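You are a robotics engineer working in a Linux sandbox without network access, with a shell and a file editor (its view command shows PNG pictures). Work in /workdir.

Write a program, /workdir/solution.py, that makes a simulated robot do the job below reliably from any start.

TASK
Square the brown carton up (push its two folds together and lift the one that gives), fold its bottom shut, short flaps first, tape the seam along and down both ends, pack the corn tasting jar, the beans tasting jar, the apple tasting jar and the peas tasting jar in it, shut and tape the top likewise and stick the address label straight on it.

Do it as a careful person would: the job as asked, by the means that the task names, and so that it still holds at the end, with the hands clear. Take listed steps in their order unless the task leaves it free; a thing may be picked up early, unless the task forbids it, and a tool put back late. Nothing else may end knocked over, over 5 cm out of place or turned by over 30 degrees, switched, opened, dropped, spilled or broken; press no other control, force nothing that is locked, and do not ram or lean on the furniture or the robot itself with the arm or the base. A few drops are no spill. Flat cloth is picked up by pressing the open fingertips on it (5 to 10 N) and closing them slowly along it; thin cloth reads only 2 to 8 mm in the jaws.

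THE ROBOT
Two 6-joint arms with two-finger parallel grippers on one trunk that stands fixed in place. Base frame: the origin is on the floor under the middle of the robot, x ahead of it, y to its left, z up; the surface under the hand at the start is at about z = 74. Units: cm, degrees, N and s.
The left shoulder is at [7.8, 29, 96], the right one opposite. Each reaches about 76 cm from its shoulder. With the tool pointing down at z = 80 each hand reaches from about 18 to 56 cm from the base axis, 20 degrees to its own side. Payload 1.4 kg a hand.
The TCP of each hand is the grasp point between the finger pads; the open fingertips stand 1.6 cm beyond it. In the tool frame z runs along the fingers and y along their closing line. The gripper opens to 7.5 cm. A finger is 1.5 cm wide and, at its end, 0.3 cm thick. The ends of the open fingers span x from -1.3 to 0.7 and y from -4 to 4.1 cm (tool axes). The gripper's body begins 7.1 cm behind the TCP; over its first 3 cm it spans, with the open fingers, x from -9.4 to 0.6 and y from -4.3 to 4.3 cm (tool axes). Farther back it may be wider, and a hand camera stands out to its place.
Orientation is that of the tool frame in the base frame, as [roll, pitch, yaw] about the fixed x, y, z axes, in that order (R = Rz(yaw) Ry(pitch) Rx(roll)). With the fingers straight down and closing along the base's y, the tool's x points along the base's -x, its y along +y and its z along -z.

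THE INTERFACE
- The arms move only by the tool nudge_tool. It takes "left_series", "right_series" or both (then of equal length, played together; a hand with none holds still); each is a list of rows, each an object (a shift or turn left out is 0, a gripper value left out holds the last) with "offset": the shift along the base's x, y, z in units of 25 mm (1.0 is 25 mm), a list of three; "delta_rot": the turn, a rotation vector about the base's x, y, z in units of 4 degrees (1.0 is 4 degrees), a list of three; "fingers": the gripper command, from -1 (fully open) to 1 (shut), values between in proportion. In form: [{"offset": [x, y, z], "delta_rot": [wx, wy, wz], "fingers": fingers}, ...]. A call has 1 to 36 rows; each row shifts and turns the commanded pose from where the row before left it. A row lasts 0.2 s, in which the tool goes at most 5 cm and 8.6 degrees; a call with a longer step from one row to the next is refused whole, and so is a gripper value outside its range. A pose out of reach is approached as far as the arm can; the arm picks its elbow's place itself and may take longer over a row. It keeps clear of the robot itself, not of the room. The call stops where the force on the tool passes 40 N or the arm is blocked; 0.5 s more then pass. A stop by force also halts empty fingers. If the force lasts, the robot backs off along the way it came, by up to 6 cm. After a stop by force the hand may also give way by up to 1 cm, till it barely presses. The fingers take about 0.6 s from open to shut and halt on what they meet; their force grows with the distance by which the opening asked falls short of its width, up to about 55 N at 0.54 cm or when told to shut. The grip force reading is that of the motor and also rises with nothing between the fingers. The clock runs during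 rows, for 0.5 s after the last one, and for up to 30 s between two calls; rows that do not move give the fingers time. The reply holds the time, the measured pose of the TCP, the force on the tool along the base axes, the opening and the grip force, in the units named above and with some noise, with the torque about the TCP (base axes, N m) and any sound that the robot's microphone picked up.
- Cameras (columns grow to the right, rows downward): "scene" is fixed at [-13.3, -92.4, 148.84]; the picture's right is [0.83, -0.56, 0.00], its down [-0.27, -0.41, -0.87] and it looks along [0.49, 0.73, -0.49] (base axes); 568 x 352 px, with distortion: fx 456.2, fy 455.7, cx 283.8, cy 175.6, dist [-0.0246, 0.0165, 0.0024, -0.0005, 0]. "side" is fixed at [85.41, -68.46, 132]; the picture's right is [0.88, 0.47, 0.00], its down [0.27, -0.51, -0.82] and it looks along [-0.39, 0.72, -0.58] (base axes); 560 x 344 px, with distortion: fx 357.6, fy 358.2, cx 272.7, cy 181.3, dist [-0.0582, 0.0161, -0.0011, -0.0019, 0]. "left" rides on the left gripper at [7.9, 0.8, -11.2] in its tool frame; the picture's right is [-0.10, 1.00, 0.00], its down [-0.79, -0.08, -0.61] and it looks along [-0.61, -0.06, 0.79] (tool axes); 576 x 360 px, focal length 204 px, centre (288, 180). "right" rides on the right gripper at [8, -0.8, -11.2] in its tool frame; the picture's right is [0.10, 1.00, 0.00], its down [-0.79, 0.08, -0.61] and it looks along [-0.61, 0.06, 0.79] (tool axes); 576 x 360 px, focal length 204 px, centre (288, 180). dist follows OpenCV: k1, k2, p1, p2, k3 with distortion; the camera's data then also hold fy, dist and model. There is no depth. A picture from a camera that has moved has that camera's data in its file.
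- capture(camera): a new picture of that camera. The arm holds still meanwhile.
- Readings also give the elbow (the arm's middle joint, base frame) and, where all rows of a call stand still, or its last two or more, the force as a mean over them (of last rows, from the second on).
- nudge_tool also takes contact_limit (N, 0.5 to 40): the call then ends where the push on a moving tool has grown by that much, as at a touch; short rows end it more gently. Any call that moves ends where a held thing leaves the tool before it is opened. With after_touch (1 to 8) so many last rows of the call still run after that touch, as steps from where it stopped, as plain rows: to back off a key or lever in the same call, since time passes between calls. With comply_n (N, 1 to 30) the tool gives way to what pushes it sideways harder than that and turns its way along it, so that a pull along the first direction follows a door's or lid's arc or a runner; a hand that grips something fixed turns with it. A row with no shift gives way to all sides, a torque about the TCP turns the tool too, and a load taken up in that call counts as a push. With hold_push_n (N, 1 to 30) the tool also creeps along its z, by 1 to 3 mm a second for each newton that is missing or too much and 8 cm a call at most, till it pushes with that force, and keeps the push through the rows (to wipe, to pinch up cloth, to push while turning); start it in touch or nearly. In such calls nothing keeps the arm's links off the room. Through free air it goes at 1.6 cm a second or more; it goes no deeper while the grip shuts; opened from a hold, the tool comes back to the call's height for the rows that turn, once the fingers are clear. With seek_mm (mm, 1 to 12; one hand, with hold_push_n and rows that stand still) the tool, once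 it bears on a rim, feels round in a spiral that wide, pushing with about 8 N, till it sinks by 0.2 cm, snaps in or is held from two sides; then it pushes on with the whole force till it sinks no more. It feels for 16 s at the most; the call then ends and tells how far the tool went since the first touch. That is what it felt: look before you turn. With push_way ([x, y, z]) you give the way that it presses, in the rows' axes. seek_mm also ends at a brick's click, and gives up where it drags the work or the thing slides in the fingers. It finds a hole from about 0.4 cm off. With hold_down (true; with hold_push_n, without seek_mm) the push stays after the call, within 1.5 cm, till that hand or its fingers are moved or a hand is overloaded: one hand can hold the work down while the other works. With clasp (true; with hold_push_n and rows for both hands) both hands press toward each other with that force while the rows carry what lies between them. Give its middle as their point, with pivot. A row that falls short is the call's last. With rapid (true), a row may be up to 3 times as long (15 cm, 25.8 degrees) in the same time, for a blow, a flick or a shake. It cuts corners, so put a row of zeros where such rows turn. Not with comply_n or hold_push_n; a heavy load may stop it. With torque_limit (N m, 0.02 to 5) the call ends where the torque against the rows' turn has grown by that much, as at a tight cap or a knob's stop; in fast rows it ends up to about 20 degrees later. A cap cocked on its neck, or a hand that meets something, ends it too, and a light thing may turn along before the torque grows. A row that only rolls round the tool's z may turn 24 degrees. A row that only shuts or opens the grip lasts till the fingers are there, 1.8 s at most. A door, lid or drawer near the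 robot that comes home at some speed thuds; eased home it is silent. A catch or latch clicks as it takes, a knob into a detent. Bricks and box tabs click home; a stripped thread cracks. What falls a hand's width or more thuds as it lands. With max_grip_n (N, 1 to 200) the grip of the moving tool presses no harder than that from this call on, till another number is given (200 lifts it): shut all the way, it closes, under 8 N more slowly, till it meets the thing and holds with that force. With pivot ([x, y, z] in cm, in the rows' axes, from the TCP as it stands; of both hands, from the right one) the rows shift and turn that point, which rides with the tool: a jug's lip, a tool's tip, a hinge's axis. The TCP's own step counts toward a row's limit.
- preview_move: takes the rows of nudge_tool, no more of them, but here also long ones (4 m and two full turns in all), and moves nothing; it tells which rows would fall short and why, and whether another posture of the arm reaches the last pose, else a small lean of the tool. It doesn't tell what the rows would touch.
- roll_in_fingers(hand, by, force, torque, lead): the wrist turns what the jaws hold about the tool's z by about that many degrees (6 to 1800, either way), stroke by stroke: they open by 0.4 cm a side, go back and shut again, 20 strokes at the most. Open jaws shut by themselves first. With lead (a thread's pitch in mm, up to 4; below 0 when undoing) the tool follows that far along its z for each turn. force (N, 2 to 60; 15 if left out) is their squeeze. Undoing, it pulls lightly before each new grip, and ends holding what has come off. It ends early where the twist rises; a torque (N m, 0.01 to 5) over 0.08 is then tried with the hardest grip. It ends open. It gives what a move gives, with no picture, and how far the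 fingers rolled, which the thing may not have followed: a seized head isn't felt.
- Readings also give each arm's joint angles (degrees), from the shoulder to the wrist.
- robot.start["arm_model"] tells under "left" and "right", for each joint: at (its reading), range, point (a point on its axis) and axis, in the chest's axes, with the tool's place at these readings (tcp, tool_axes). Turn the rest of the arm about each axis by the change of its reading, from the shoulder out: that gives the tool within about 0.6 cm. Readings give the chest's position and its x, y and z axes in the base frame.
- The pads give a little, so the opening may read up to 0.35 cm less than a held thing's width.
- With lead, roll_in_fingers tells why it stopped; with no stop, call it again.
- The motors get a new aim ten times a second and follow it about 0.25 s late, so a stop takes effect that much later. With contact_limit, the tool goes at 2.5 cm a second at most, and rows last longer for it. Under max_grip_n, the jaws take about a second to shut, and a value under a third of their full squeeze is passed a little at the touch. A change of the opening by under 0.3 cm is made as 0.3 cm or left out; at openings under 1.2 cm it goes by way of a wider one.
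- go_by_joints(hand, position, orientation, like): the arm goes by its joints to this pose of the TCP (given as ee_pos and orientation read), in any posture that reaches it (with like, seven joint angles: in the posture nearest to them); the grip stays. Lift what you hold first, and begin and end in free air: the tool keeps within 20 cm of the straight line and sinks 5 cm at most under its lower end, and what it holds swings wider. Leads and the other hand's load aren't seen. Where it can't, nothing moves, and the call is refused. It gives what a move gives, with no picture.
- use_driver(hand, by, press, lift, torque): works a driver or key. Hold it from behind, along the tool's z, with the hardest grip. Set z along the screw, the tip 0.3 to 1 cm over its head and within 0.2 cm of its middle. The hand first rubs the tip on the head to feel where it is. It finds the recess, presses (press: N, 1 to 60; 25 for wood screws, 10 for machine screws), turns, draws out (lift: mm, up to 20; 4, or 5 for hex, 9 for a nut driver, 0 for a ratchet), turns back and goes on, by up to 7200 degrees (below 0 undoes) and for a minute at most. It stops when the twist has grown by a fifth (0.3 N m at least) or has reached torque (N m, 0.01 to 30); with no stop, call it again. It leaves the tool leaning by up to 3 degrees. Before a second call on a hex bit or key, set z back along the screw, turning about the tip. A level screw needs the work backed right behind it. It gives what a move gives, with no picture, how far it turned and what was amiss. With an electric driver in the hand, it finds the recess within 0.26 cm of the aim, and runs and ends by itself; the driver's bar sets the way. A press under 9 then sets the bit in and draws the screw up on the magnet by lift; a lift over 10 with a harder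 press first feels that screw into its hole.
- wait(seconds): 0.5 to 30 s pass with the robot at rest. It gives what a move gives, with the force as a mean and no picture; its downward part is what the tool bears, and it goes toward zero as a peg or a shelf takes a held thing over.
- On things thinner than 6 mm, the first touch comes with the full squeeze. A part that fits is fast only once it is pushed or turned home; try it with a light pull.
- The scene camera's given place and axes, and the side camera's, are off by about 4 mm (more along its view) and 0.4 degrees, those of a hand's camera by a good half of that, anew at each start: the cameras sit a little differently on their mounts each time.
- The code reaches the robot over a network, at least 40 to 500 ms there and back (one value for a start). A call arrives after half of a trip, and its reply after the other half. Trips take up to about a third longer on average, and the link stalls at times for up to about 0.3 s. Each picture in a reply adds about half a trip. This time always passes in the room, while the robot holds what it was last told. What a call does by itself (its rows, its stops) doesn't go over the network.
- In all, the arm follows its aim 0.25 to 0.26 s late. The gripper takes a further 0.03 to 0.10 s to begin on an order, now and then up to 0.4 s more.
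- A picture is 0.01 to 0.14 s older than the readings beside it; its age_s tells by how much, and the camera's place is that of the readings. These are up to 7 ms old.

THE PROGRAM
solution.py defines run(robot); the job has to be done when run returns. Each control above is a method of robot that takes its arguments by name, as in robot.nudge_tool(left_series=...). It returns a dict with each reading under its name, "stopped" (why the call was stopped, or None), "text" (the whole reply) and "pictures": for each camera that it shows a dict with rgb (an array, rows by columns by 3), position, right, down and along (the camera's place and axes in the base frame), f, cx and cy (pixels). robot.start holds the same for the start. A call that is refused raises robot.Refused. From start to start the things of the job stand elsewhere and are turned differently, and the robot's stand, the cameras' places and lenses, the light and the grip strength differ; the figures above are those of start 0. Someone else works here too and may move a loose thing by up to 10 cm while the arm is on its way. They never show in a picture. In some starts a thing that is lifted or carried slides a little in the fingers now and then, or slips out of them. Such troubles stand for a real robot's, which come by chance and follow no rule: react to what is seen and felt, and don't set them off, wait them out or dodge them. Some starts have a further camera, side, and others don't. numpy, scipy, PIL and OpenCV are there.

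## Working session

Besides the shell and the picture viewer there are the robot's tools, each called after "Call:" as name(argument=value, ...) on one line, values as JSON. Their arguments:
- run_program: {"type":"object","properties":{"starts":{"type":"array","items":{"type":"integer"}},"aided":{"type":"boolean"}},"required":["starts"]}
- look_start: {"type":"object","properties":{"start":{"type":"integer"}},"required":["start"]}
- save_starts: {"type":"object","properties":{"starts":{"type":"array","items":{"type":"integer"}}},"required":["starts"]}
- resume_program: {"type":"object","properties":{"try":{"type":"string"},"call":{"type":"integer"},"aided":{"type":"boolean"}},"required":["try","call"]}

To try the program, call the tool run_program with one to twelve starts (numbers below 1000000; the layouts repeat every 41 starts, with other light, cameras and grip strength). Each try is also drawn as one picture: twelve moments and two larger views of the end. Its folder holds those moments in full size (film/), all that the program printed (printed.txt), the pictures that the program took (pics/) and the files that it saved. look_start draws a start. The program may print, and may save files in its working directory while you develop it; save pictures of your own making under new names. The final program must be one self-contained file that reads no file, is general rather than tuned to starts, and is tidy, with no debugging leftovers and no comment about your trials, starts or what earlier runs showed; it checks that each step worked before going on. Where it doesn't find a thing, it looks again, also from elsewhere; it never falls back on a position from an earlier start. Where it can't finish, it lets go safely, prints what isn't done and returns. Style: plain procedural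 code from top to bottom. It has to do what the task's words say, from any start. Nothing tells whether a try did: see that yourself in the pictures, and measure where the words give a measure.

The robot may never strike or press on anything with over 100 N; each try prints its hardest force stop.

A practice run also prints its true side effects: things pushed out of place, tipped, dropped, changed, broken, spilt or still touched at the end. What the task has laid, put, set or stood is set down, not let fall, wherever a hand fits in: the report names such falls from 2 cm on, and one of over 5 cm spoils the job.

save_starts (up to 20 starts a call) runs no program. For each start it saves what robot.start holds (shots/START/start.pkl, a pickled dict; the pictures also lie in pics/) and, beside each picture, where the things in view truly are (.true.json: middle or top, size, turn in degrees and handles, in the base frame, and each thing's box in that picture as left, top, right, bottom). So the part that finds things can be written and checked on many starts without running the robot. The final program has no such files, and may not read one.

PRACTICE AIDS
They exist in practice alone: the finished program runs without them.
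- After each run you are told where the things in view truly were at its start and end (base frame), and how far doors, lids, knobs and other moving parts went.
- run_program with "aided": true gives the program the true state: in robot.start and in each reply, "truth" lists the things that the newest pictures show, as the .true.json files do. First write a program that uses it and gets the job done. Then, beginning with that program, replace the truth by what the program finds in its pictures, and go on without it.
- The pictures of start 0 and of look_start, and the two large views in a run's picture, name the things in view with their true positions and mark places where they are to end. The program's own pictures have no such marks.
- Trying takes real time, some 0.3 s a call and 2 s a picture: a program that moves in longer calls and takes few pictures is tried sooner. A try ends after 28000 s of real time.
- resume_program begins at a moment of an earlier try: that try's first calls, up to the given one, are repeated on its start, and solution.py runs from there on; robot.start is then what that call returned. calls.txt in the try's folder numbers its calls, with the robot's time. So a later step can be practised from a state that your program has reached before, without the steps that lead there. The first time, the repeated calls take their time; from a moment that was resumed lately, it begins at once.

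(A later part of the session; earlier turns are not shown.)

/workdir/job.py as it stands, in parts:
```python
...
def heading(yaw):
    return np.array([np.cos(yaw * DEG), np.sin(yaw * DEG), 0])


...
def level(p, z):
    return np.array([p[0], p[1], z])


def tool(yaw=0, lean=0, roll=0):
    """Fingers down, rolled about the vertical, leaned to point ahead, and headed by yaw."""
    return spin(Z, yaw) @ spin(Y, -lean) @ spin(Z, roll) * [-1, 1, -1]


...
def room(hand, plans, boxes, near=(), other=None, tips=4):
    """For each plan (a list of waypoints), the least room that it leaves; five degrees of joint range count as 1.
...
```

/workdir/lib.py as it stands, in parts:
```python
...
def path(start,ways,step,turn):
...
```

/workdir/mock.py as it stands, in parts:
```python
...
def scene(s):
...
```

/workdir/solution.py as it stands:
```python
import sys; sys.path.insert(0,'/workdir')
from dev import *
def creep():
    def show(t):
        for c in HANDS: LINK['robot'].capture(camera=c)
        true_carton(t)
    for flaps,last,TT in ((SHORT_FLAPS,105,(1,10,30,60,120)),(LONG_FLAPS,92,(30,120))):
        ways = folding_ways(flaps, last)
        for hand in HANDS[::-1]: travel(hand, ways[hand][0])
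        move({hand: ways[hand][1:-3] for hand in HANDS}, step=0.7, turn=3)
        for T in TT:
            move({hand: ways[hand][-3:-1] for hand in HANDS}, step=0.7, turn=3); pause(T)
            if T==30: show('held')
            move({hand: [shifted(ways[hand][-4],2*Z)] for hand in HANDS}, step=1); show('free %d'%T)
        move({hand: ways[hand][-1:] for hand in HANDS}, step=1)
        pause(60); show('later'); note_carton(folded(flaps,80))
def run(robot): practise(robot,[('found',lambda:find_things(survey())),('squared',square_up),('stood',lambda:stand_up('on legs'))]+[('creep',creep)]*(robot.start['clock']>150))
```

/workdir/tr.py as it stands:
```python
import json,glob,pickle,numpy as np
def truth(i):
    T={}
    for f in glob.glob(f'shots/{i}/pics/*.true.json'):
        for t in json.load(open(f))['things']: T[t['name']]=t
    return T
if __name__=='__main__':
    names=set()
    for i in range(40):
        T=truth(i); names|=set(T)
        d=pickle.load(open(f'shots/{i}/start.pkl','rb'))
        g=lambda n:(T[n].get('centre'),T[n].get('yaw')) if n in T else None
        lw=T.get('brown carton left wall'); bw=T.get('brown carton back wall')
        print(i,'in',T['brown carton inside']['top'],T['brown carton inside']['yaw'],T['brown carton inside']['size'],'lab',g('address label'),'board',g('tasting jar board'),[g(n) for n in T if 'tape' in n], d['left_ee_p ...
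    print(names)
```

```bash
cd /workdir && grep -l "tape(" runs/*/solution.py | tr '\n' ' '; f=$(grep -l "tape(" runs/*/solution.py | tail -1); cut -c1-240 $f | tail -22; grep -v NOTE $(dirname $f)/printed.txt | tail -36 | sed -E 's/ +/ /g' | cut -c1-75
```

```text
runs/049_start13/solution.py runs/050_start13/solution.py runs/051_start13/solution.py runs/052_start13/solution.py runs/053_start13/solution.py import sys; sys.path.insert(0,'/workdir')
from lib import *
from tape import tape
def run(robot):
    init(robot)
    O=np.array([47.5,-11.5,85.4]); top=90.1
    R=tool(-42,52); p=np.array([O[0]-4,O[1],top+0.4])-1.45*R[:,2]
    def press(p,R,F): go('left',pressing('left',p,R,-F*Z),step=0.4,turn=1.5)
    q,Rq=pose('left'); S['cmd']['left']=pressing('left',q,Rq,-8*Z)
    go('left',pressing('left',p,R,-5*Z),step=0.5,turn=2); print(brief('left')); grip('left',-1,4); press(p,R,27); print(brief('left')); O=carton('held')[0]
    def leave():
        go('left',(p,R),step=0.6,turn=2); go('left',(p+Z*2,R),([40,8,96],tool(-55,50)),step=2)
    def hold():
        O2=carton('mid')[0]; R2=tool(-65,55); p2=np.array([O2[0]+3,O2[1]+3,top+0.4])-1.45*R2[:,2]; S['hold']=(p2,R2)
        go('left',(p2+Z*3,R2),step=2); go('left',(p2,R2),step=0.6); press(p2,R2,27); print(brief('left'))
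    tape(O,0,top,leave,hold,dy=1.0)
    p2,R2=S['hold']; go('left',(p2,R2),step=0.6,turn=2); go('left',(p2+Z*3,R2),([40,10,99],tool(-45,45)),step=2)
    carton('end')
l p[ 42.8 -11.1 92.1] F[0. 0. 6.]
l p[ 42.4 -11.2 90.6] F[-0. 0. 21.]
held O [ 47.5 -11.4 85.4] a [-1. -0.01 -0. ] c [ 0. 0. -1.] sh 87 B: l94 r9
off [-0.86 -0.69 -1.06]
free [13. 0.1 -3.7] tq 0.19 Fz -2 L 20 
at [12.1 0. -3.2] tq -0.03 Fz -3 L 20 
H-2.5 [11.9 0.1 -3.2] tq -0.41 Fz -5 L 20 
H-4.8 [11.5 0.2 -3.2] tq -0.62 Fz -4 L 20 
H-6.0 [11.4 0.2 -3.3] tq -0.76 Fz 0 L 21 
up [11.1 0.1 -0.8] tq -0.65 Fz -4 L 20 rip 
z0.2 [10.7 0.5 0.8] tq -0.58 Fz -4 L 19 rip 
level -0.14809286974248137 wall 11.099809975808498
over [7.1 0.4 1.5] tq -0.22 Fz 4 L 20 rip 
top [-4.9 0.4 1.6] tq -0.63 Fz 3 L 0 ripriprip 
mid O [ 47.4 -11.1 85.4] a [-1. -0.03 -0. ] c [ 0. -0. -1.] sh 87 B: l94 r9
l p[49. -7.3 90.3] F[ 0. 5. 23.]
top [-6.2 -0.2 1.4] tq -0.51 Fz 2 L 22 rip 
s-9.4 [-13. -0.4 -1.8] tq 0.23 Fz -4 L 22 
low [-12.3 0. -1.8] tq 0.35 Fz -3 L 21 
low [-12.2 0. -2.2] tq 0.38 Fz -3 L 22 
at [-11.3 0. -2.4] tq 0.30 Fz -5 L 22 
H2.5 [-10.7 -0.3 -2.1] tq 0.42 Fz -3 L 21 
H5.0 [-10.5 -0.4 -1.9] tq 0.76 Fz -4 L 22 
H7.5 [-10.4 -0.3 -1.8] tq 0.94 Fz -4 L 22 rip 
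H9.2 [-10.2 -0.5 -1.6] tq 1.07 Fz -5 L 22 
down [-10.2 -0.5 -2.6] tq 1.15 Fz -3 L 21 
down [-10.2 -0.4 -4. ] tq 1.01 Fz -3 L 21 rip 
lam45 [-10.2 -0.3 -4.2] tq 0.95 Fz -5 L 21 
lam42 [-10.2 -0.3 -4.3] tq 0.97 Fz -5 L 21 
lam39 [-10.2 -0.2 -4.4] tq 0.95 Fz -6 L 21 snap
off [-13.5 0.1 4.2] tq 0.29 Fz -5 L 21 
end O [ 47.4 -11.1 85.4] a [-1. -0.02 0. ] c [-0. -0. -1.] sh 87 B: l94 r93
```

```bash
cd /workdir && sed -n '/^def fit/,$p' src/p3_fit.py | head -40; grep -A6 -e "^def ring" -e "^def block" -e "^def placed" src/p3_fit.py | grep -v '^$'; for r in 049 050 051 052 053; do echo $r $(ls runs/${r}_start13/pics | grep -e right.png -e left.png | tail -4); done
```

```text
def fit(views, model, guess, spread, scales=(1, 0.4, 0.12)):
    """The parameters near the guess that lay the model's edges on those in the pictures, and how well (0 to 1)."""
    x, steps = np.array(guess, float), np.diag(spread)[np.nonzero(spread)]
    gone = np.zeros(len(steps))
    for scale in scales:
        shape = model(x)
        middles = shape[0].mean(1)
        varied = np.array([model(x + 0.05 * step)[0].mean(1) for step in steps])
        strength, slopes = [], []
        for view in views:
            seen, normal, profile = profiles(view, shape, int(10 + 50 * scale))
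            strength.append(profile)
            slopes.append(dot(project(view, varied[:, seen]) - project(view, middles[seen]), normal).T / 0.05)
        if sum(map(len, strength)) < 8:
            return x, 0
        shift, score = best_shift(np.concatenate(strength), np.concatenate(slopes), gone, scale)
        x, gone = x + shift @ steps, gone + shift
    return x, score


# ---------------------------------------------------------------- calibration

ARM_SPREAD = [0.5, 0.5, 0.5, 2.5, 2, 2] + [0.25] * 3 + [0.2] * 3 + [0.6, 0.4, 0.4] + [0.4, 0.6]
FAULT_SPREAD = np.array(2 * ARM_SPREAD + [0.4] * 12)


def match_features(views):
    """Spots seen in two pictures: the pictures' numbers and the rays to the spot in each camera's axes."""
    sift = cv2.SIFT_create(900, contrastThreshold=0.015)
    rays, marks, pairs, paired = [], [], [], []
    for view in views:
        mask = cv2.erode((view['clear'] > 900).astype(np.uint8), np.ones((9, 9)))
        spots, mark = sift.detectAndCompute(cv2.cvtColor(view['rgb'], cv2.COLOR_RGB2GRAY), mask)
        need(len(spots) > 2, 'the %s camera shows nothing' % view['camera'])
        flat = (np.array([[s.pt] for s in spots]) - 0.25 - view['centre']) / view['focus']
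        rays.append(unit(np.c_[cv2.undistortPoints(flat, np.eye(3), view['dist'])[:, 0], np.ones(len(spots))]))
        marks.append(np.sqrt(mark / mark.sum(1, keepdims=True)))
    for a, b in combinations(range(len(views)), 2):
        unlike = 1 - marks[a] @ marks[b].T
        partner, two = unlike.argmin(1), np.partition(unlike, 1, axis=1)
def placed(shape, origin, axes):
    return shape[0] @ axes.T + origin, shape[1] @ axes.T + np.outer(X, origin)
def ring(middle, radius, count=12):
    return pieces([middle + radius * heading(a) for a in np.linspace(0, 360, count + 1)], 1), np.zeros((0, 3, 3))
def block(middle, half):
    middle, sides = np.asarray(middle, float), np.diag(half)
    square = np.array([(1, 1, 0), (-1, 1, 0), (-1, -1, 0), (1, -1, 0), (1, 1, 0)])
    counts = [max(2, int(0.8 * half[k % 2])) for k in range(4)]
    edges = [pieces(middle + (square + s * Z) * half, counts) for s in ((1, -1) if half[2] > 0.1 else (1,))]
    if half[2] > 1.5:
        edges += [pieces(middle + np.array([c - Z, c + Z]) * half, 3) for c in square[:4]]
049
050
051
052
053ls: cannot access 'runs/049_start13/pics': No such file or directory
ls: cannot access 'runs/050_start13/pics': No such file or directory
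ls: cannot access 'runs/051_start13/pics': No such file or directory
ls: cannot access 'runs/052_start13/pics': No such file or directory
ls: cannot access 'runs/053_start13/pics': No such file or directory
```

```bash
cd /workdir && cat src/p2_see.py | sed -n '1,84p' | grep -v '^$' | head -75
```

```text
# ---------------------------------------------------------------- pictures
CUBE = np.array(list(product((-1, 1), repeat=3)))
def aim_views(views):
    """Sets where each picture was truly taken from."""
    for camera, fault in FAULT.items():
        own = [v for v in views if v['camera'] == camera]
        p, R, mount = np.zeros((len(own), 3)), [np.eye(3)] * len(own), fault
        if own and camera in HANDS:
            q, give = np.array([v['joints'] for v in own]).swapaxes(0, 1)
            p, R = frames(camera, q + misreading(camera, q, fault) - give)[:2]
            p, mount = p + fault[12:15], fault[6:12]
        turn = Rotation.from_rotvec(mount[:3], degrees=True).as_matrix()
        for v, origin, axes in zip(own, p, R):
            v['at'], v['axes'] = origin + axes @ (v['mount'][0] + mount[3:]), axes @ turn @ v['mount'][1]
def project(view, points):
    d = (points - view['at']) @ view['axes']
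    x, y = np.moveaxis(d[..., :2] / np.maximum(d[..., 2:], 0.3), -1, 0)
    if view['dist'].any():
        k1, k2, p1, p2, k3 = view['dist']
        r = np.minimum(x * x + y * y, 1.5)
        s = 1 + r * (k1 + r * (k2 + r * k3))
        x, y = x * s + 2 * p1 * x * y + p2 * (r + 2 * x * x), y * s + p1 * (r + 2 * y * y) + 2 * p2 * x * y
    return np.stack([x, y], -1) * view['focus'] + view['centre']
def depth(view, points):
    return (points - view['at']) @ view['axes'][:, 2]
def sample(image, pixels):
    flat = pixels.astype(np.float32).reshape(len(pixels), -1, 2)
    return cv2.remap(image, flat, None, cv2.INTER_LINEAR).reshape(pixels.shape[:-1] + image.shape[2:])
def arm_hulls(hand):
    """Sets of points whose hulls cover the arm and what it holds."""
    p, R, _, joints = frames(hand, true_joints(hand))
    half = reading(hand, 'grip_width') / 2
    finger = np.array([(0.8, -0.2, 1.8), (0.8, 0.5, 1.8), (-1.5, -0.2, 1.8), (-1.5, 0.6, 1.8), (0.8, -0.2, -7.1),
                       (0.8, 3.1, -7.1), (-9.4, -0.2, -6.5), (-9.4, 3.1, -7.1)]) + half * Y
    parts = [finger, finger * [1, -1, 1], CUBE * [5.1, max(half + 3, 4.5), 0.6] - [4.3, 0, 7.6],
             CUBE * [5.1, 4.5, 2] - [4.3, 0, 10], CUBE * [3.6, 3.6, 4.5] - [4.4, 0, 16],
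             CUBE * [5, 2.4, 2] + [5.5, 0, -11.5]]
    if hand in HELD:
        balls = HELD[hand]['balls']
        parts.append((balls[:, None, :3] + 0.8 * CUBE * balls[:, None, 3:4]).reshape(-1, 3))
    links = [np.concatenate([a + 3.4 * CUBE, b + 3.4 * CUBE]) for a, b in zip(joints[1:4], joints[2:5])]
    return [hull + FAULT[hand][12:15] for hull in [p + part @ R.T for part in parts] + links]
def look(camera):
    """Takes a picture. Its tone holds the logarithms of brightness, of red over green and of green over blue."""
    picture = LINK['robot'].capture(camera=camera)['pictures'][camera]
    at = np.array(picture['position'], float)
    axes = Rotation.from_matrix(np.c_[picture['right'], picture['down'], picture['along']]).as_matrix()
    red, green, blue = cv2.split(np.log(cv2.GaussianBlur(picture['rgb'].astype(np.float32), (0, 0), 0.6) + 12))
    view = {'camera': camera, 'rgb': picture['rgb'], 'mount': (at, axes),
            'focus': np.array([picture['f'], picture.get('fy', picture['f'])]),
            'centre': np.array([picture['cx'], picture['cy']]) - 0.5,
            'dist': np.array(picture.get('dist', np.zeros(5)), float),
            'tone': cv2.merge([green, 3 * (red - green), 1.5 * (green - blue)]),
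            'clear': np.full(red.shape, 999, np.float32)}
    if camera in HANDS:
        p, R = read_pose(camera)
        q = joints_for(camera, p, R)[0]
        view['mount'] = (at - p) @ R, R.T @ axes
        view['joints'] = q, q + misreading(camera, q, FAULT[camera]) - true_joints(camera)
    aim_views([view])
    for hull in arm_hulls('left') + arm_hulls('right'):
        ahead = depth(view, hull)
        if ahead.min() > 0.3:
            outline = cv2.convexHull(np.clip(project(view, hull), -9000, 9000).astype(np.int32))
            covered = cv2.fillConvexPoly(np.zeros(red.shape, np.uint8), outline, 1) > 0
            view['clear'][covered] = np.minimum(view['clear'][covered], ahead.mean())
    return view
def fixed_views():
    return [look(camera) for camera in ('scene', 'side') if camera in LINK['cameras']]
```

```bash
cd /workdir && cat > tmp/t5.py <<'E'
import sys; sys.path.insert(0,'/workdir')
from mock import *
scene(9)
def gw(O,yaw,top,s,z,lam,beta=30):
    f=heading(yaw); g1=f*np.sin(lam*DEG)-Z*np.cos(lam*DEG); g2=f*np.cos(lam*DEG)+Z*np.sin(lam*DEG); G=np.c_[g1,g2,np.cross(g1,g2)]
    return way(level(O,top)+s*f+z*Z-G@[20.2,-3.2,0.8],G@tool(0,beta),2)
for rad in (41,44):
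 O=SHOULDER['right']+rad*heading(30)
 for top,yaw in ((90.1,0),(90.1,5),(83.45,5),(83.45,10),(83.45,15)):
  out=[]
  for s,z in ((13,-5),(11,1.4),(5,1.2),(0,1.2),(-5,1.2),(-10,1.2),(-11.1,-5),(-13,-5),(-13,3)):
    L=np.arange(0,71,5); ok=L[room('right',[[gw(O,yaw,top,s,z,l)] for l in L],SOLID['table'])>0.6]; out.append('%2d-%2d'%(ok[0],ok[-1]) if len(ok) else ' --  ')
  print(rad,top,yaw,*out)
E
python3 tmp/t5.py
```

```text
41 90.1 0  5-70 10-70  0-70  0-65  0-65  0-60  0-50  0-25  0-25
41 90.1 5 10-70 15-70  5-70  0-70  0-65  0-60  0-50  0-50  0-60
41 83.45 5  5-70  5-70  0-70  0-60  0-55  0-50  0-40  0-35  0-50
41 83.45 10 10-70 10-70  5-70  0-65  0-60  0-55  0-45  0-40  0-55
41 83.45 15 15-70 15-70 10-70  5-70  0-70  0-60  0-55  0-50  0-50
44 90.1 0 10-70 15-70  5-70  0-70  0-65  0-65  0-50  0- 5  0-65
44 90.1 5 15-70 15-70 10-70  0-70  0-65  0-65  0-50  0-50  0-65
44 83.45 5 10-70 10-70  0-70  0-65  0-55  0-50  0-40  0-40  0-55
44 83.45 10 15-70 15-70  5-70  0-70  0-60  0-55  0-45  0-45  0-55
44 83.45 15 20-70 20-70 10-70  5-70  0-65  0-65  0-55  0-55  0-65
```

```bash
cd /workdir; ls; wc -l src/*.py; cat src/p1_arm.py
```

```text
__pycache__
build.py
crop.py
dev.py
dry.py
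flip.py
geo.py
jac.py
job.py
k1.py
k2.py
kin.py
lg.py
lib.py
mock.py
mont.py
pack.py
pics
runs
see.py
shots
shut.py
solution.py
src
start0
tape.py
tmp
tr.py
tt.sh
up.py
vis.py
  447 src/p1_arm.py
   84 src/p2_see.py
  171 src/p3_fit.py
  336 src/p4_find.py
  235 src/p5_square.py
   97 src/p6_fold.py
 1370 total
"""Makes up the carton, packs the four jars in it, tapes it shut and labels it.

Lengths are in cm, angles in degrees, forces in N and torques in N m.
"""
from collections import namedtuple
from itertools import combinations, product

import cv2
import numpy as np
from scipy.ndimage import gaussian_filter1d, maximum_filter1d
from scipy.sparse.csgraph import dijkstra
from scipy.spatial.transform import Rotation

DEG = np.pi / 180
X, Y, Z = np.eye(3)
TABLE = 74.0
WIDE = 7.5
HINGE = (4.18, 4.57)    # from the carton's middle to the hinges of its short and its long flaps
FLAP = 6.85
JARS = ('corn', 'beans', 'apple', 'peas')
HANDS = ('left', 'right')
SIDE = {'left': -1, 'right': 1}
OTHER = {'left': 'right', 'right': 'left'}
SHOULDER = {'left': np.array([6, 30, 96.0]), 'right': np.array([6, -30, 96.0])}
UPPER_ARM, FOREARM, WRIST, HAND, HAND_OFFSET = 26.405, 25.22, 7.40, 16.63, 4.41
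LOW = np.array([-148, -88, 2, -88, 2, -118.0])
HIGH = np.array([173, 118, 175, 88, 178, 118.0])
SERVO_GIVE = 1 / np.array([5, 5, 5, 0.33, 0.35, 0.21])      # degrees per N m that the readings show
LINK_GIVE = np.array([0.04, 0.04, 0.04, 0.45, 0.5, 0.5])    # degrees per N m that they do not show
PARK = {'left': np.array([6, -10, 115, 55, 90, 0.0]), 'right': np.array([-20, -10, 115, 55, 90, 0.0])}

# A waypoint: the true pose of the TCP, the force and torque that it exerts, and the jaws' opening.
Way = namedtuple('Way', 'p R push gap')

RNG = np.random.default_rng(0)
LINK = {}       # the robot and its newest readings
SENT = {}       # per hand, the pose that the robot was last told
AIM = {}        # per hand, the waypoint that this stands for
HELD = {}       # per hand, the weight and the shape of what it carries
FAULT = {'left': np.zeros(17), 'right': np.zeros(17), 'scene': np.zeros(6), 'side': np.zeros(6)}
PLACE = {}      # where the things are
CARTON = {}     # how the carton stands, and its state: x, y, yaw, corner angle and the open end's four folds
SOLID = {}      # the boxes that they fill


# ---------------------------------------------------------------- geometry

def dot(a, b):
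    return (a * b).sum(-1)


def norm(a):
    return np.sqrt(dot(a, a))


def unit(a):
    return a / (norm(a)[..., None] + 1e-9)


def spin(axis, angle):
    a = np.asarray(angle)[..., None, None] * DEG
    K = np.array([[0, -axis[2], axis[1]], [axis[2], 0, -axis[0]], [-axis[1], axis[0], 0]])
    return np.eye(3) + np.sin(a) * K + (1 - np.cos(a)) * (K @ K)


def heading(yaw):
    return np.array([np.cos(yaw * DEG), np.sin(yaw * DEG), 0])


def bearing(v):
    return np.arctan2(v[1], v[0]) / DEG


def wrap(angle, period=360):
    return (angle + period / 2) % period - period / 2


def level(p, z):
    return np.array([p[0], p[1], z])


def tool(yaw=0, lean=0, roll=0):
    """Fingers down, rolled about the vertical, leaned to point ahead, and headed by yaw."""
    return spin(Z, yaw) @ spin(Y, -lean) @ spin(Z, roll) * [-1, 1, -1]


def way(p, R, gap, force=(0, 0, 0), at=None):
    p = np.asarray(p, float)
    torque = np.zeros(3) if at is None else np.cross(at - p, force) / 100
    return Way(p, R, np.concatenate([force, torque]), gap)


def shifted(w, by=0, gap=None):
    """The waypoint moved, and no longer pushing."""
    return way(w.p + by, w.R, w.gap if gap is None else gap)


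def stack(ways):
    return Way(*[np.array(field, float) for field in zip(*ways)])


# ---------------------------------------------------------------- kinematics

def joints_for(hand, p, R):
    """The joint angles for a pose, and by how many degrees the elbow is short of its full stretch."""
    s, x, z = SIDE[hand], R[..., 0], R[..., 2]
    d = p - HAND * z - HAND_OFFSET * x - SHOULDER[hand]
    out = unit(d * [1, 1, 0])
    across = np.cross(Z, out)
    sideways = dot(z, across)
    flat = unit(z - across * sideways[..., None])
    d = d - WRIST * flat
    r, up = dot(d, out) - 2, d[..., 2]
    span = np.hypot(r, up)
    bend = np.arccos(np.clip((span ** 2 - UPPER_ARM ** 2 - FOREARM ** 2) / (2 * UPPER_ARM * FOREARM), -1, 1))
    lift = np.arctan2(r, up) - np.arctan2(FOREARM * np.sin(bend), UPPER_ARM + FOREARM * np.cos(bend))
    bend = bend + 13.75 * DEG
    pitch = np.arctan2(dot(flat, out), flat[..., 2]) % (2 * np.pi)
    x0 = np.cross(across, flat)
    q = [s * np.arctan2(out[..., 1], out[..., 0]), lift, bend, pitch - lift - bend,
         np.pi / 2 - s * np.arcsin(np.clip(sideways, -1, 1)), s * np.arctan2(dot(x, np.cross(z, x0)), dot(x, x0))]
    return np.stack(q, -1) / DEG, (UPPER_ARM + FOREARM - 0.25 - span) * 8


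def frames(hand, q):
    """The TCP, the tool's axes, and each joint's axis and a point on it."""
    s = SIDE[hand]
    A = spin(Z, s * q[..., 0])
    across = A[..., 1]
    shoulder = SHOULDER[hand] + 2 * A[..., 0]
    elbow = shoulder + UPPER_ARM * (A @ spin(Y, q[..., 1]))[..., 2]
    cuff = elbow + FOREARM * (A @ spin(Y, q[..., 1] + q[..., 2] - 13.75))[..., 2]
    B = A @ spin(Y, q[..., 1] + q[..., 2] + q[..., 3])
    wrist = cuff + WRIST * B[..., 2]
    R = B @ spin(X, s * (q[..., 4] - 90)) @ spin(Z, s * q[..., 5])
    axes = np.stack([s * A[..., 2], across, across, across, s * B[..., 0], s * R[..., 2]], -2)
    points = np.stack([shoulder - 2 * A[..., 0], shoulder, elbow, cuff, wrist, wrist], -2)
    return wrist + HAND * R[..., 2] + HAND_OFFSET * R[..., 0], R, axes, points


def joint_torques(hand, q, push):
    """The joint torques that go into the push and into carrying what the hand holds."""
    p, R, axes, points = frames(hand, q)
    force, torque = push[..., :3], push[..., 3:]
    if hand in HELD:
        weight = HELD[hand]['weight'] * Z
        force, torque = force + weight, torque + np.cross(R @ HELD[hand]['middle'], weight) / 100
    return dot(axes, np.cross(p[..., None, :] - points, force[..., None, :]) / 100 + torque[..., None, :])


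def misreading(hand, q, fault):
    """True minus read joint angles: the encoders' offsets and the sag under the arm's own weight."""
    _, R, axes, points = frames(hand, q)
    middles = (points[..., 1:5, :] + points[..., 2:6, :]) / 2
    middles = np.concatenate([middles, (points[..., 5, :] + 7 * R[..., 2])[..., None, :]], -2)
    borne = np.triu(np.ones((6, 6)))[:, 1:] * [11.8, 9.8, 4.4, 3.4, 5.9]
    torque = dot(axes, np.cross(borne @ middles - borne.sum(1)[:, None] * points, -Z)) / 100
    give = np.array([0, 0.04, 0.02, 0.5, 1.3, 0]) + fault[..., 15:17] @ np.eye(6)[3:5]
    return fault[..., :6] + give * torque


def commanded(hand, w):
    """For waypoints: the joint angles to ask for, the true ones, and the degrees left to the arm's limits."""
    q, stretch = joints_for(hand, w.p - FAULT[hand][12:15], w.R)
    asked = q - misreading(hand, q, FAULT[hand]) + (SERVO_GIVE + LINK_GIVE) * joint_torques(hand, q, w.push)
    spare = np.minimum(np.minimum(asked, q) - LOW, HIGH - np.maximum(asked, q)).min(-1)
    return asked, q, np.minimum(spare, stretch)


def reading(hand, name):
    return np.array(LINK['now'][hand + '_' + name], float)


def read_pose(hand):
    return reading(hand, 'ee_pos'), Rotation.from_euler('xyz', reading(hand, 'orientation'), degrees=True).as_matrix()


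def true_joints(hand):
    q = joints_for(hand, *read_pose(hand))[0]
    strain = (joints_for(hand, *SENT[hand])[0] - q) / SERVO_GIVE
    return q + misreading(hand, q, FAULT[hand]) - LINK_GIVE * strain


def way_at(hand, q, gap):
    p, R = frames(hand, q)[:2]
    return way(p + FAULT[hand][12:15], R, gap)


def here(hand):
    """Where the hand truly is."""
    return way_at(hand, true_joints(hand), AIM[hand].gap if hand in AIM else WIDE)


def take_as_aim(hand):
    SENT[hand] = read_pose(hand)
    AIM[hand] = here(hand)


# ---------------------------------------------------------------- clearance

FINGER_BALLS = [(-0.3, 0.2, 0.9, 0.7), (-0.6, 0.3, -0.5, 1.0), (-0.2, 0.6, -2.2, 0.8), (-3.4, 0.6, -2.2, 1.1),
                (-0.3, 1.0, -4.2, 1.1), (-2.8, 1.0, -4.2, 1.2), (-5.4, 1.0, -4.2, 1.2), (-0.6, 1.3, -6.2, 1.3),
                (-4.4, 1.3, -6.2, 1.3), (-7.6, 1.3, -6.2, 1.3)]
# Balls that fill the hand, fingertips first: centre in the tool's axes, radius, and the finger they ride on.
HAND_BALLS = np.array([(x, s * y, z, r, s) for x, y, z, r in FINGER_BALLS for s in (1, -1)]
                      + [(x, y, -8.6, 1.6, 0) for x in (-0.9, -4.4, -7.9) for y in (-3, 0, 3)]
                      + [(-4.4, 0, -12.5, 3.3, 0), (-4.4, 0, -16.6, 3.8, 0), (2, 0, -11.2, 0.9, 0),
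                         (5, 0, -11.2, 1.1, 0), (7.9, 0, -11.2, 2.0, 0)])


def box(middle, half, axes=np.eye(3)):
    return np.asarray(middle, float), np.asarray(half, float), axes


BODY = [box([4, 0, 82], [12.2, 44, 5.6]), box([-4, 0, 115], [3.5, 3.5, 30])]


def solids(*without):
    return [b for name, boxes in SOLID.items() if name not in without for b in boxes]


def distance(points, boxes):
    least = np.full(points.shape[:-1], 99.0)
    for middle, half, axes in boxes:
        e = np.abs((points - middle) @ axes) - half
        least = np.minimum(least, norm(np.maximum(e, 0)) + np.minimum(e.max(-1), 0))
    return least


def arm_balls(hand, q, gap):
    """Centres and radii of balls that fill the hand, its load and the arm, and their room to the robot."""
    p, R, axes, points = frames(hand, q)
    balls = np.concatenate([HAND_BALLS, HELD[hand]['balls']]) if hand in HELD else HAND_BALLS
    local = balls[:, :3] + np.asarray(gap)[..., None, None] / 2 * balls[:, 4:] * Y
    tip = p[..., None, :] + local @ np.swapaxes(R, -1, -2)
    shoulder, elbow, cuff, wrist = (points[..., k:k + 1, :] for k in (1, 2, 3, 4))
    upper = shoulder + (elbow - shoulder) * np.linspace(-0.2, 0.8, 6)[:, None]
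    own = (norm(tip[..., None, :] - upper[..., None, :5, :]).min(-1) - balls[:, 3] - 4).min(-1)
    crook = elbow + 6 * unit(np.cross(cuff - elbow, axes[..., 1:2, :]))
    forearm = cuff + (crook - cuff) * np.linspace(0, 1, 5)[:, None]
    centres = np.concatenate([tip, wrist - 6 * SIDE[hand] * axes[..., 4:5, :], forearm, elbow, upper[..., 2:, :]], -2)
    radii = np.r_[balls[:, 3], [3.8] * 11]
    own = np.minimum(own, (distance(centres, BODY) - radii).min(-1))
    return centres + FAULT[hand][12:15], radii, own


def between(a, b):
    """The room between the two arms' balls; the robot keeps its thick links farther apart than its hands."""
    (ca, ra), (cb, rb) = ((centres, radii + 1.5 * (radii > 3.5)) for centres, radii, *_ in (a, b))
    square = dot(ca, ca)[..., :, None] + dot(cb, cb)[..., None, :] - 2 * ca @ np.swapaxes(cb, -1, -2)
    return (np.sqrt(np.maximum(square, 0)) - ra[:, None] - rb).min((-1, -2))


def room(hand, plans, boxes, near=(), other=None, tips=4):
    """For each plan (a list of waypoints), the least room that it leaves; five degrees of joint range count as 1.

    The fingertips may touch the boxes in near, which holds a list of them for each waypoint or one for all;
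    other holds the other hand's waypoints.
    """
    w = stack([stack(plan) for plan in plans])
    _, q, spare = commanded(hand, w)
    centres, radii, own = arm_balls(hand, q, w.gap)
    least = np.minimum(np.minimum(spare / 5, own), (distance(centres, boxes) - radii).min(-1))
    for k, touched in enumerate(near):
        part = slice(None) if len(near) == 1 else k
        gaps = distance(centres[:, part, tips:], touched) - radii[tips:]
        least[:, part] = np.minimum(least[:, part], gaps.min(-1) + 0.8)
    if other is not None:
        o = stack(other)
        theirs = arm_balls(OTHER[hand], commanded(OTHER[hand], o)[1], o.gap)
        least = np.minimum(least, between((centres, radii), theirs) - 0.8)
    return least.min(1)


def choose(hand, plan, options, boxes, cost=None, enough=1.5, **around):
    """The option whose plan leaves enough room at the least cost, and the room that it leaves."""
    options = list(options)
    rooms = np.concatenate([room(hand, [plan(*o) for o in options[k:k + 200]], boxes, **around)
                            for k in range(0, len(options), 200)])
    costs = np.array([cost(*o) for o in options]) if cost else 0
    best = np.argmax(np.minimum(rooms, enough) + 0.05 * rooms - costs)
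    return options[best], rooms[best]


# ---------------------------------------------------------------- motion

def need(condition, trouble):
    if not condition:
        raise RuntimeError(trouble)


def blend(a, b, count):
    turn = Rotation.from_matrix(b.R @ a.R.T).as_rotvec()
    return [Way(a.p + t * (b.p - a.p), Rotation.from_rotvec(t * turn).as_matrix() @ a.R,
                a.push + t * (b.push - a.push), b.gap) for t in np.arange(1, count + 1) / count]


def strides(p, R):
    turns = Rotation.from_matrix(R[1:] @ np.swapaxes(R[:-1], 1, 2)).as_rotvec(degrees=True)
    return np.diff(p, axis=0), turns


def send(tracks, **limits):
    """Plays one waypoint a row for each hand; True if the robot stopped before the end."""
    poses, finer = {}, 1
    for hand, track in tracks.items():
        asked, _, spare = commanded(hand, stack(track))
        need(spare.min() > -1.5, 'a place is out of the %s hand\'s reach' % hand)
        p, R = frames(hand, asked)[:2]
        poses[hand] = np.concatenate([[SENT[hand][0]], p]), np.concatenate([[SENT[hand][1]], R])
        shifts, turns = strides(*poses[hand])
        finer = max(finer, int(max(norm(shifts).max() / 4.9, norm(turns).max() / 8.5)) + 1)
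    count = max(1, 36 // finer)
    for first in range(0, len(track), count):
        series = {}
        for hand, (p, R) in poses.items():
            p, R, part = p[first:first + count + 1], R[first:first + count + 1], tracks[hand][first:first + count]
            series[hand + '_series'] = [
                {'offset': (shift / 2.5 / finer).tolist(), 'delta_rot': (turn / 4 / finer).tolist(),
                 'fingers': float(1 - 2 * w.gap / WIDE)}
                for shift, turn, w in zip(*strides(p, R), part) for _ in range(finer)]
            SENT[hand], AIM[hand] = (p[-1], R[-1]), part[-1]
        reply = LINK['now'] = LINK['robot'].nudge_tool(**series, **limits)
        stopped = reply['stopped'] or 'would meet' in reply['text']
        for hand in tracks:
            if stopped or hand + ' hand out of reach' in reply['text']:
                take_as_aim(hand)
        if stopped:
            return True
    return False


def move(ways, step=3.0, turn=7.5, **limits):
    """Moves the hands straight through their waypoints, which they reach at the same moments."""
    tracks = {hand: [AIM[hand]] for hand in ways}
    for targets in zip(*ways.values()):
        count = 1
        for hand, target in zip(ways, targets):
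            shift, angle = strides(*frames(hand, commanded(hand, stack([tracks[hand][-1], target]))[0])[:2])
            count = max(count, int(np.ceil(max(norm(shift[0]) / step, norm(angle[0]) / turn))))
        for hand, target in zip(ways, targets):
            tracks[hand] += blend(tracks[hand][-1], target, count)
    stopped = send({hand: track[1:] for hand, track in tracks.items()}, **limits)
    need(not stopped or 'contact_limit' in limits, 'a move was cut short')
    return stopped


def go(hand, *ways, **pace):
    return move({hand: ways}, **pace)


def set_jaws(hand, gap, rows=3, **limits):
    """Opens or shuts the jaws and returns their opening."""
    send({hand: [AIM[hand]._replace(gap=gap)] * rows}, **limits)
    return float(reading(hand, 'grip_width'))


def gap_on_way(hand, q, goal):
    """The jaws keep their opening for the first half of a way."""
    p = frames(hand, q)[0] + FAULT[hand][12:15]
    return np.where(norm(p - AIM[hand].p) < norm(p - goal.p) - 0.1, AIM[hand].gap, goal.gap)


def route(hand, goal, boxes):
    """Joint angles to pass on a free way to the goal, found on a random roadmap; None if there is none."""
    ends = commanded(hand, stack([AIM[hand], goal]))[1]
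    theirs = arm_balls(OTHER[hand], true_joints(OTHER[hand]), AIM[OTHER[hand]].gap)
    end_points = frames(hand, ends)[0]
    lever = np.array([0.7, 0.7, 0.6, 0.4, 0.35, 0.25])

    def free(q):
        centres, radii, own = arm_balls(hand, q, gap_on_way(hand, q, goal))
        around = np.minimum((distance(centres, boxes) - radii).min(-1), between((centres, radii), theirs) - 1)
        return np.minimum(around, own)

    def spare(q):
        wanted = (end_room + 0.15 * norm(frames(hand, q)[0][:, None] - end_points)).min(1)
        return free(q) - np.minimum(wanted, 2) + 0.3

    end_room = free(ends)
    if between(arm_balls(hand, ends[1], goal.gap), theirs) < 0.5:
        return None
    for count, spread in ((0, 0), (80, 12), (160, 22), (240, 35)):
        t = np.clip(RNG.uniform(-0.4, 1.4, (count, 1)), 0, 1)
        scatter = RNG.normal(0, spread, (count, 6)) * RNG.uniform(0.2, 1.2, (count, 1))
        extra = np.clip(ends[0] + t * (ends[1] - ends[0]) + scatter, LOW + [6, 6, 28, 6, 6, 6], HIGH - 6)
        nodes = np.concatenate([ends, extra[spare(extra) > 0][:70]]) if count else ends
        length = norm((nodes[:, None] - nodes) * lever) + 3
        checked = np.zeros(length.shape, bool)
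        for _ in range(250):
            total, before = dijkstra(length, indices=1, return_predecessors=True)
            if not np.isfinite(total[0]):
                break
            path = [0]
            while path[-1] != 1:
                path.append(before[path[-1]])
            for a, b in zip(path, path[1:]):
                if not checked[a, b] and spare(np.linspace(nodes[a], nodes[b], int(length[a, b] / 1.5))).min() < 0:
                    length[a, b] = length[b, a] = 0
                    break
                checked[a, b] = checked[b, a] = True
            else:
                return nodes[path]
    return None


def travel(hand, goal, without=(), step=4.2, turn=7.5):
    """Takes the hand through free air to the goal, round everything that is known."""
    need(commanded(hand, goal)[2] > -1, 'a place is out of the %s hand\'s reach' % hand)
    path, other = route(hand, goal, solids(*without)), OTHER[hand]
    if path is None and not AIM[other].push.any() and norm(AIM[other].p - way_at(other, PARK[other], 0).p) > 2:
        park(other)
        path = route(hand, goal, solids(*without))
    need(path is not None, 'the %s hand finds no free way' % hand)
    track = []
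    for a, b in zip(path, path[1:]):
        shifts, turns = strides(*frames(hand, np.linspace(a, b, 21))[:2])
        rows = np.r_[0, np.cumsum(np.maximum(norm(shifts) / step, norm(turns) / turn) + 1e-6)]
        times = np.interp(np.linspace(0, rows[-1], int(rows[-1]) + 2)[1:], rows, np.linspace(0, 1, 21))
        track += [way_at(hand, q, gap_on_way(hand, q, goal)) for q in a + np.outer(times, b - a)]
    need(not send({hand: track}), 'a move was cut short')
    if hand not in HELD and norm(read_pose(hand)[0] - SENT[hand][0]) > 0.7:
        take_as_aim(hand)
    if norm(AIM[hand].p - goal.p) > 0.3:
        go(hand, goal)


def park(hand):
    travel(hand, way_at(hand, PARK[hand], AIM[hand].gap))


def hold(hand, w, weight, middle, centres, radius):
    """Notes what the hand has taken: its weight and balls that fill it, as they lie with the hand at waypoint w."""
    local = (np.asarray(centres) - w.p) @ w.R
    HELD[hand] = {'weight': weight, 'middle': (middle - w.p) @ w.R,
                  'balls': np.c_[local, np.broadcast_to(radius, len(local)), np.zeros(len(local))]}


def pause(seconds):
    count = int(np.ceil(seconds / 30))
    for _ in range(count):
        LINK['now'] = LINK['robot'].wait(seconds=seconds / count)


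def heard(sound):
    return any(sound in line for line in LINK['now']['text'].split('\n') if line.startswith('heard'))
```

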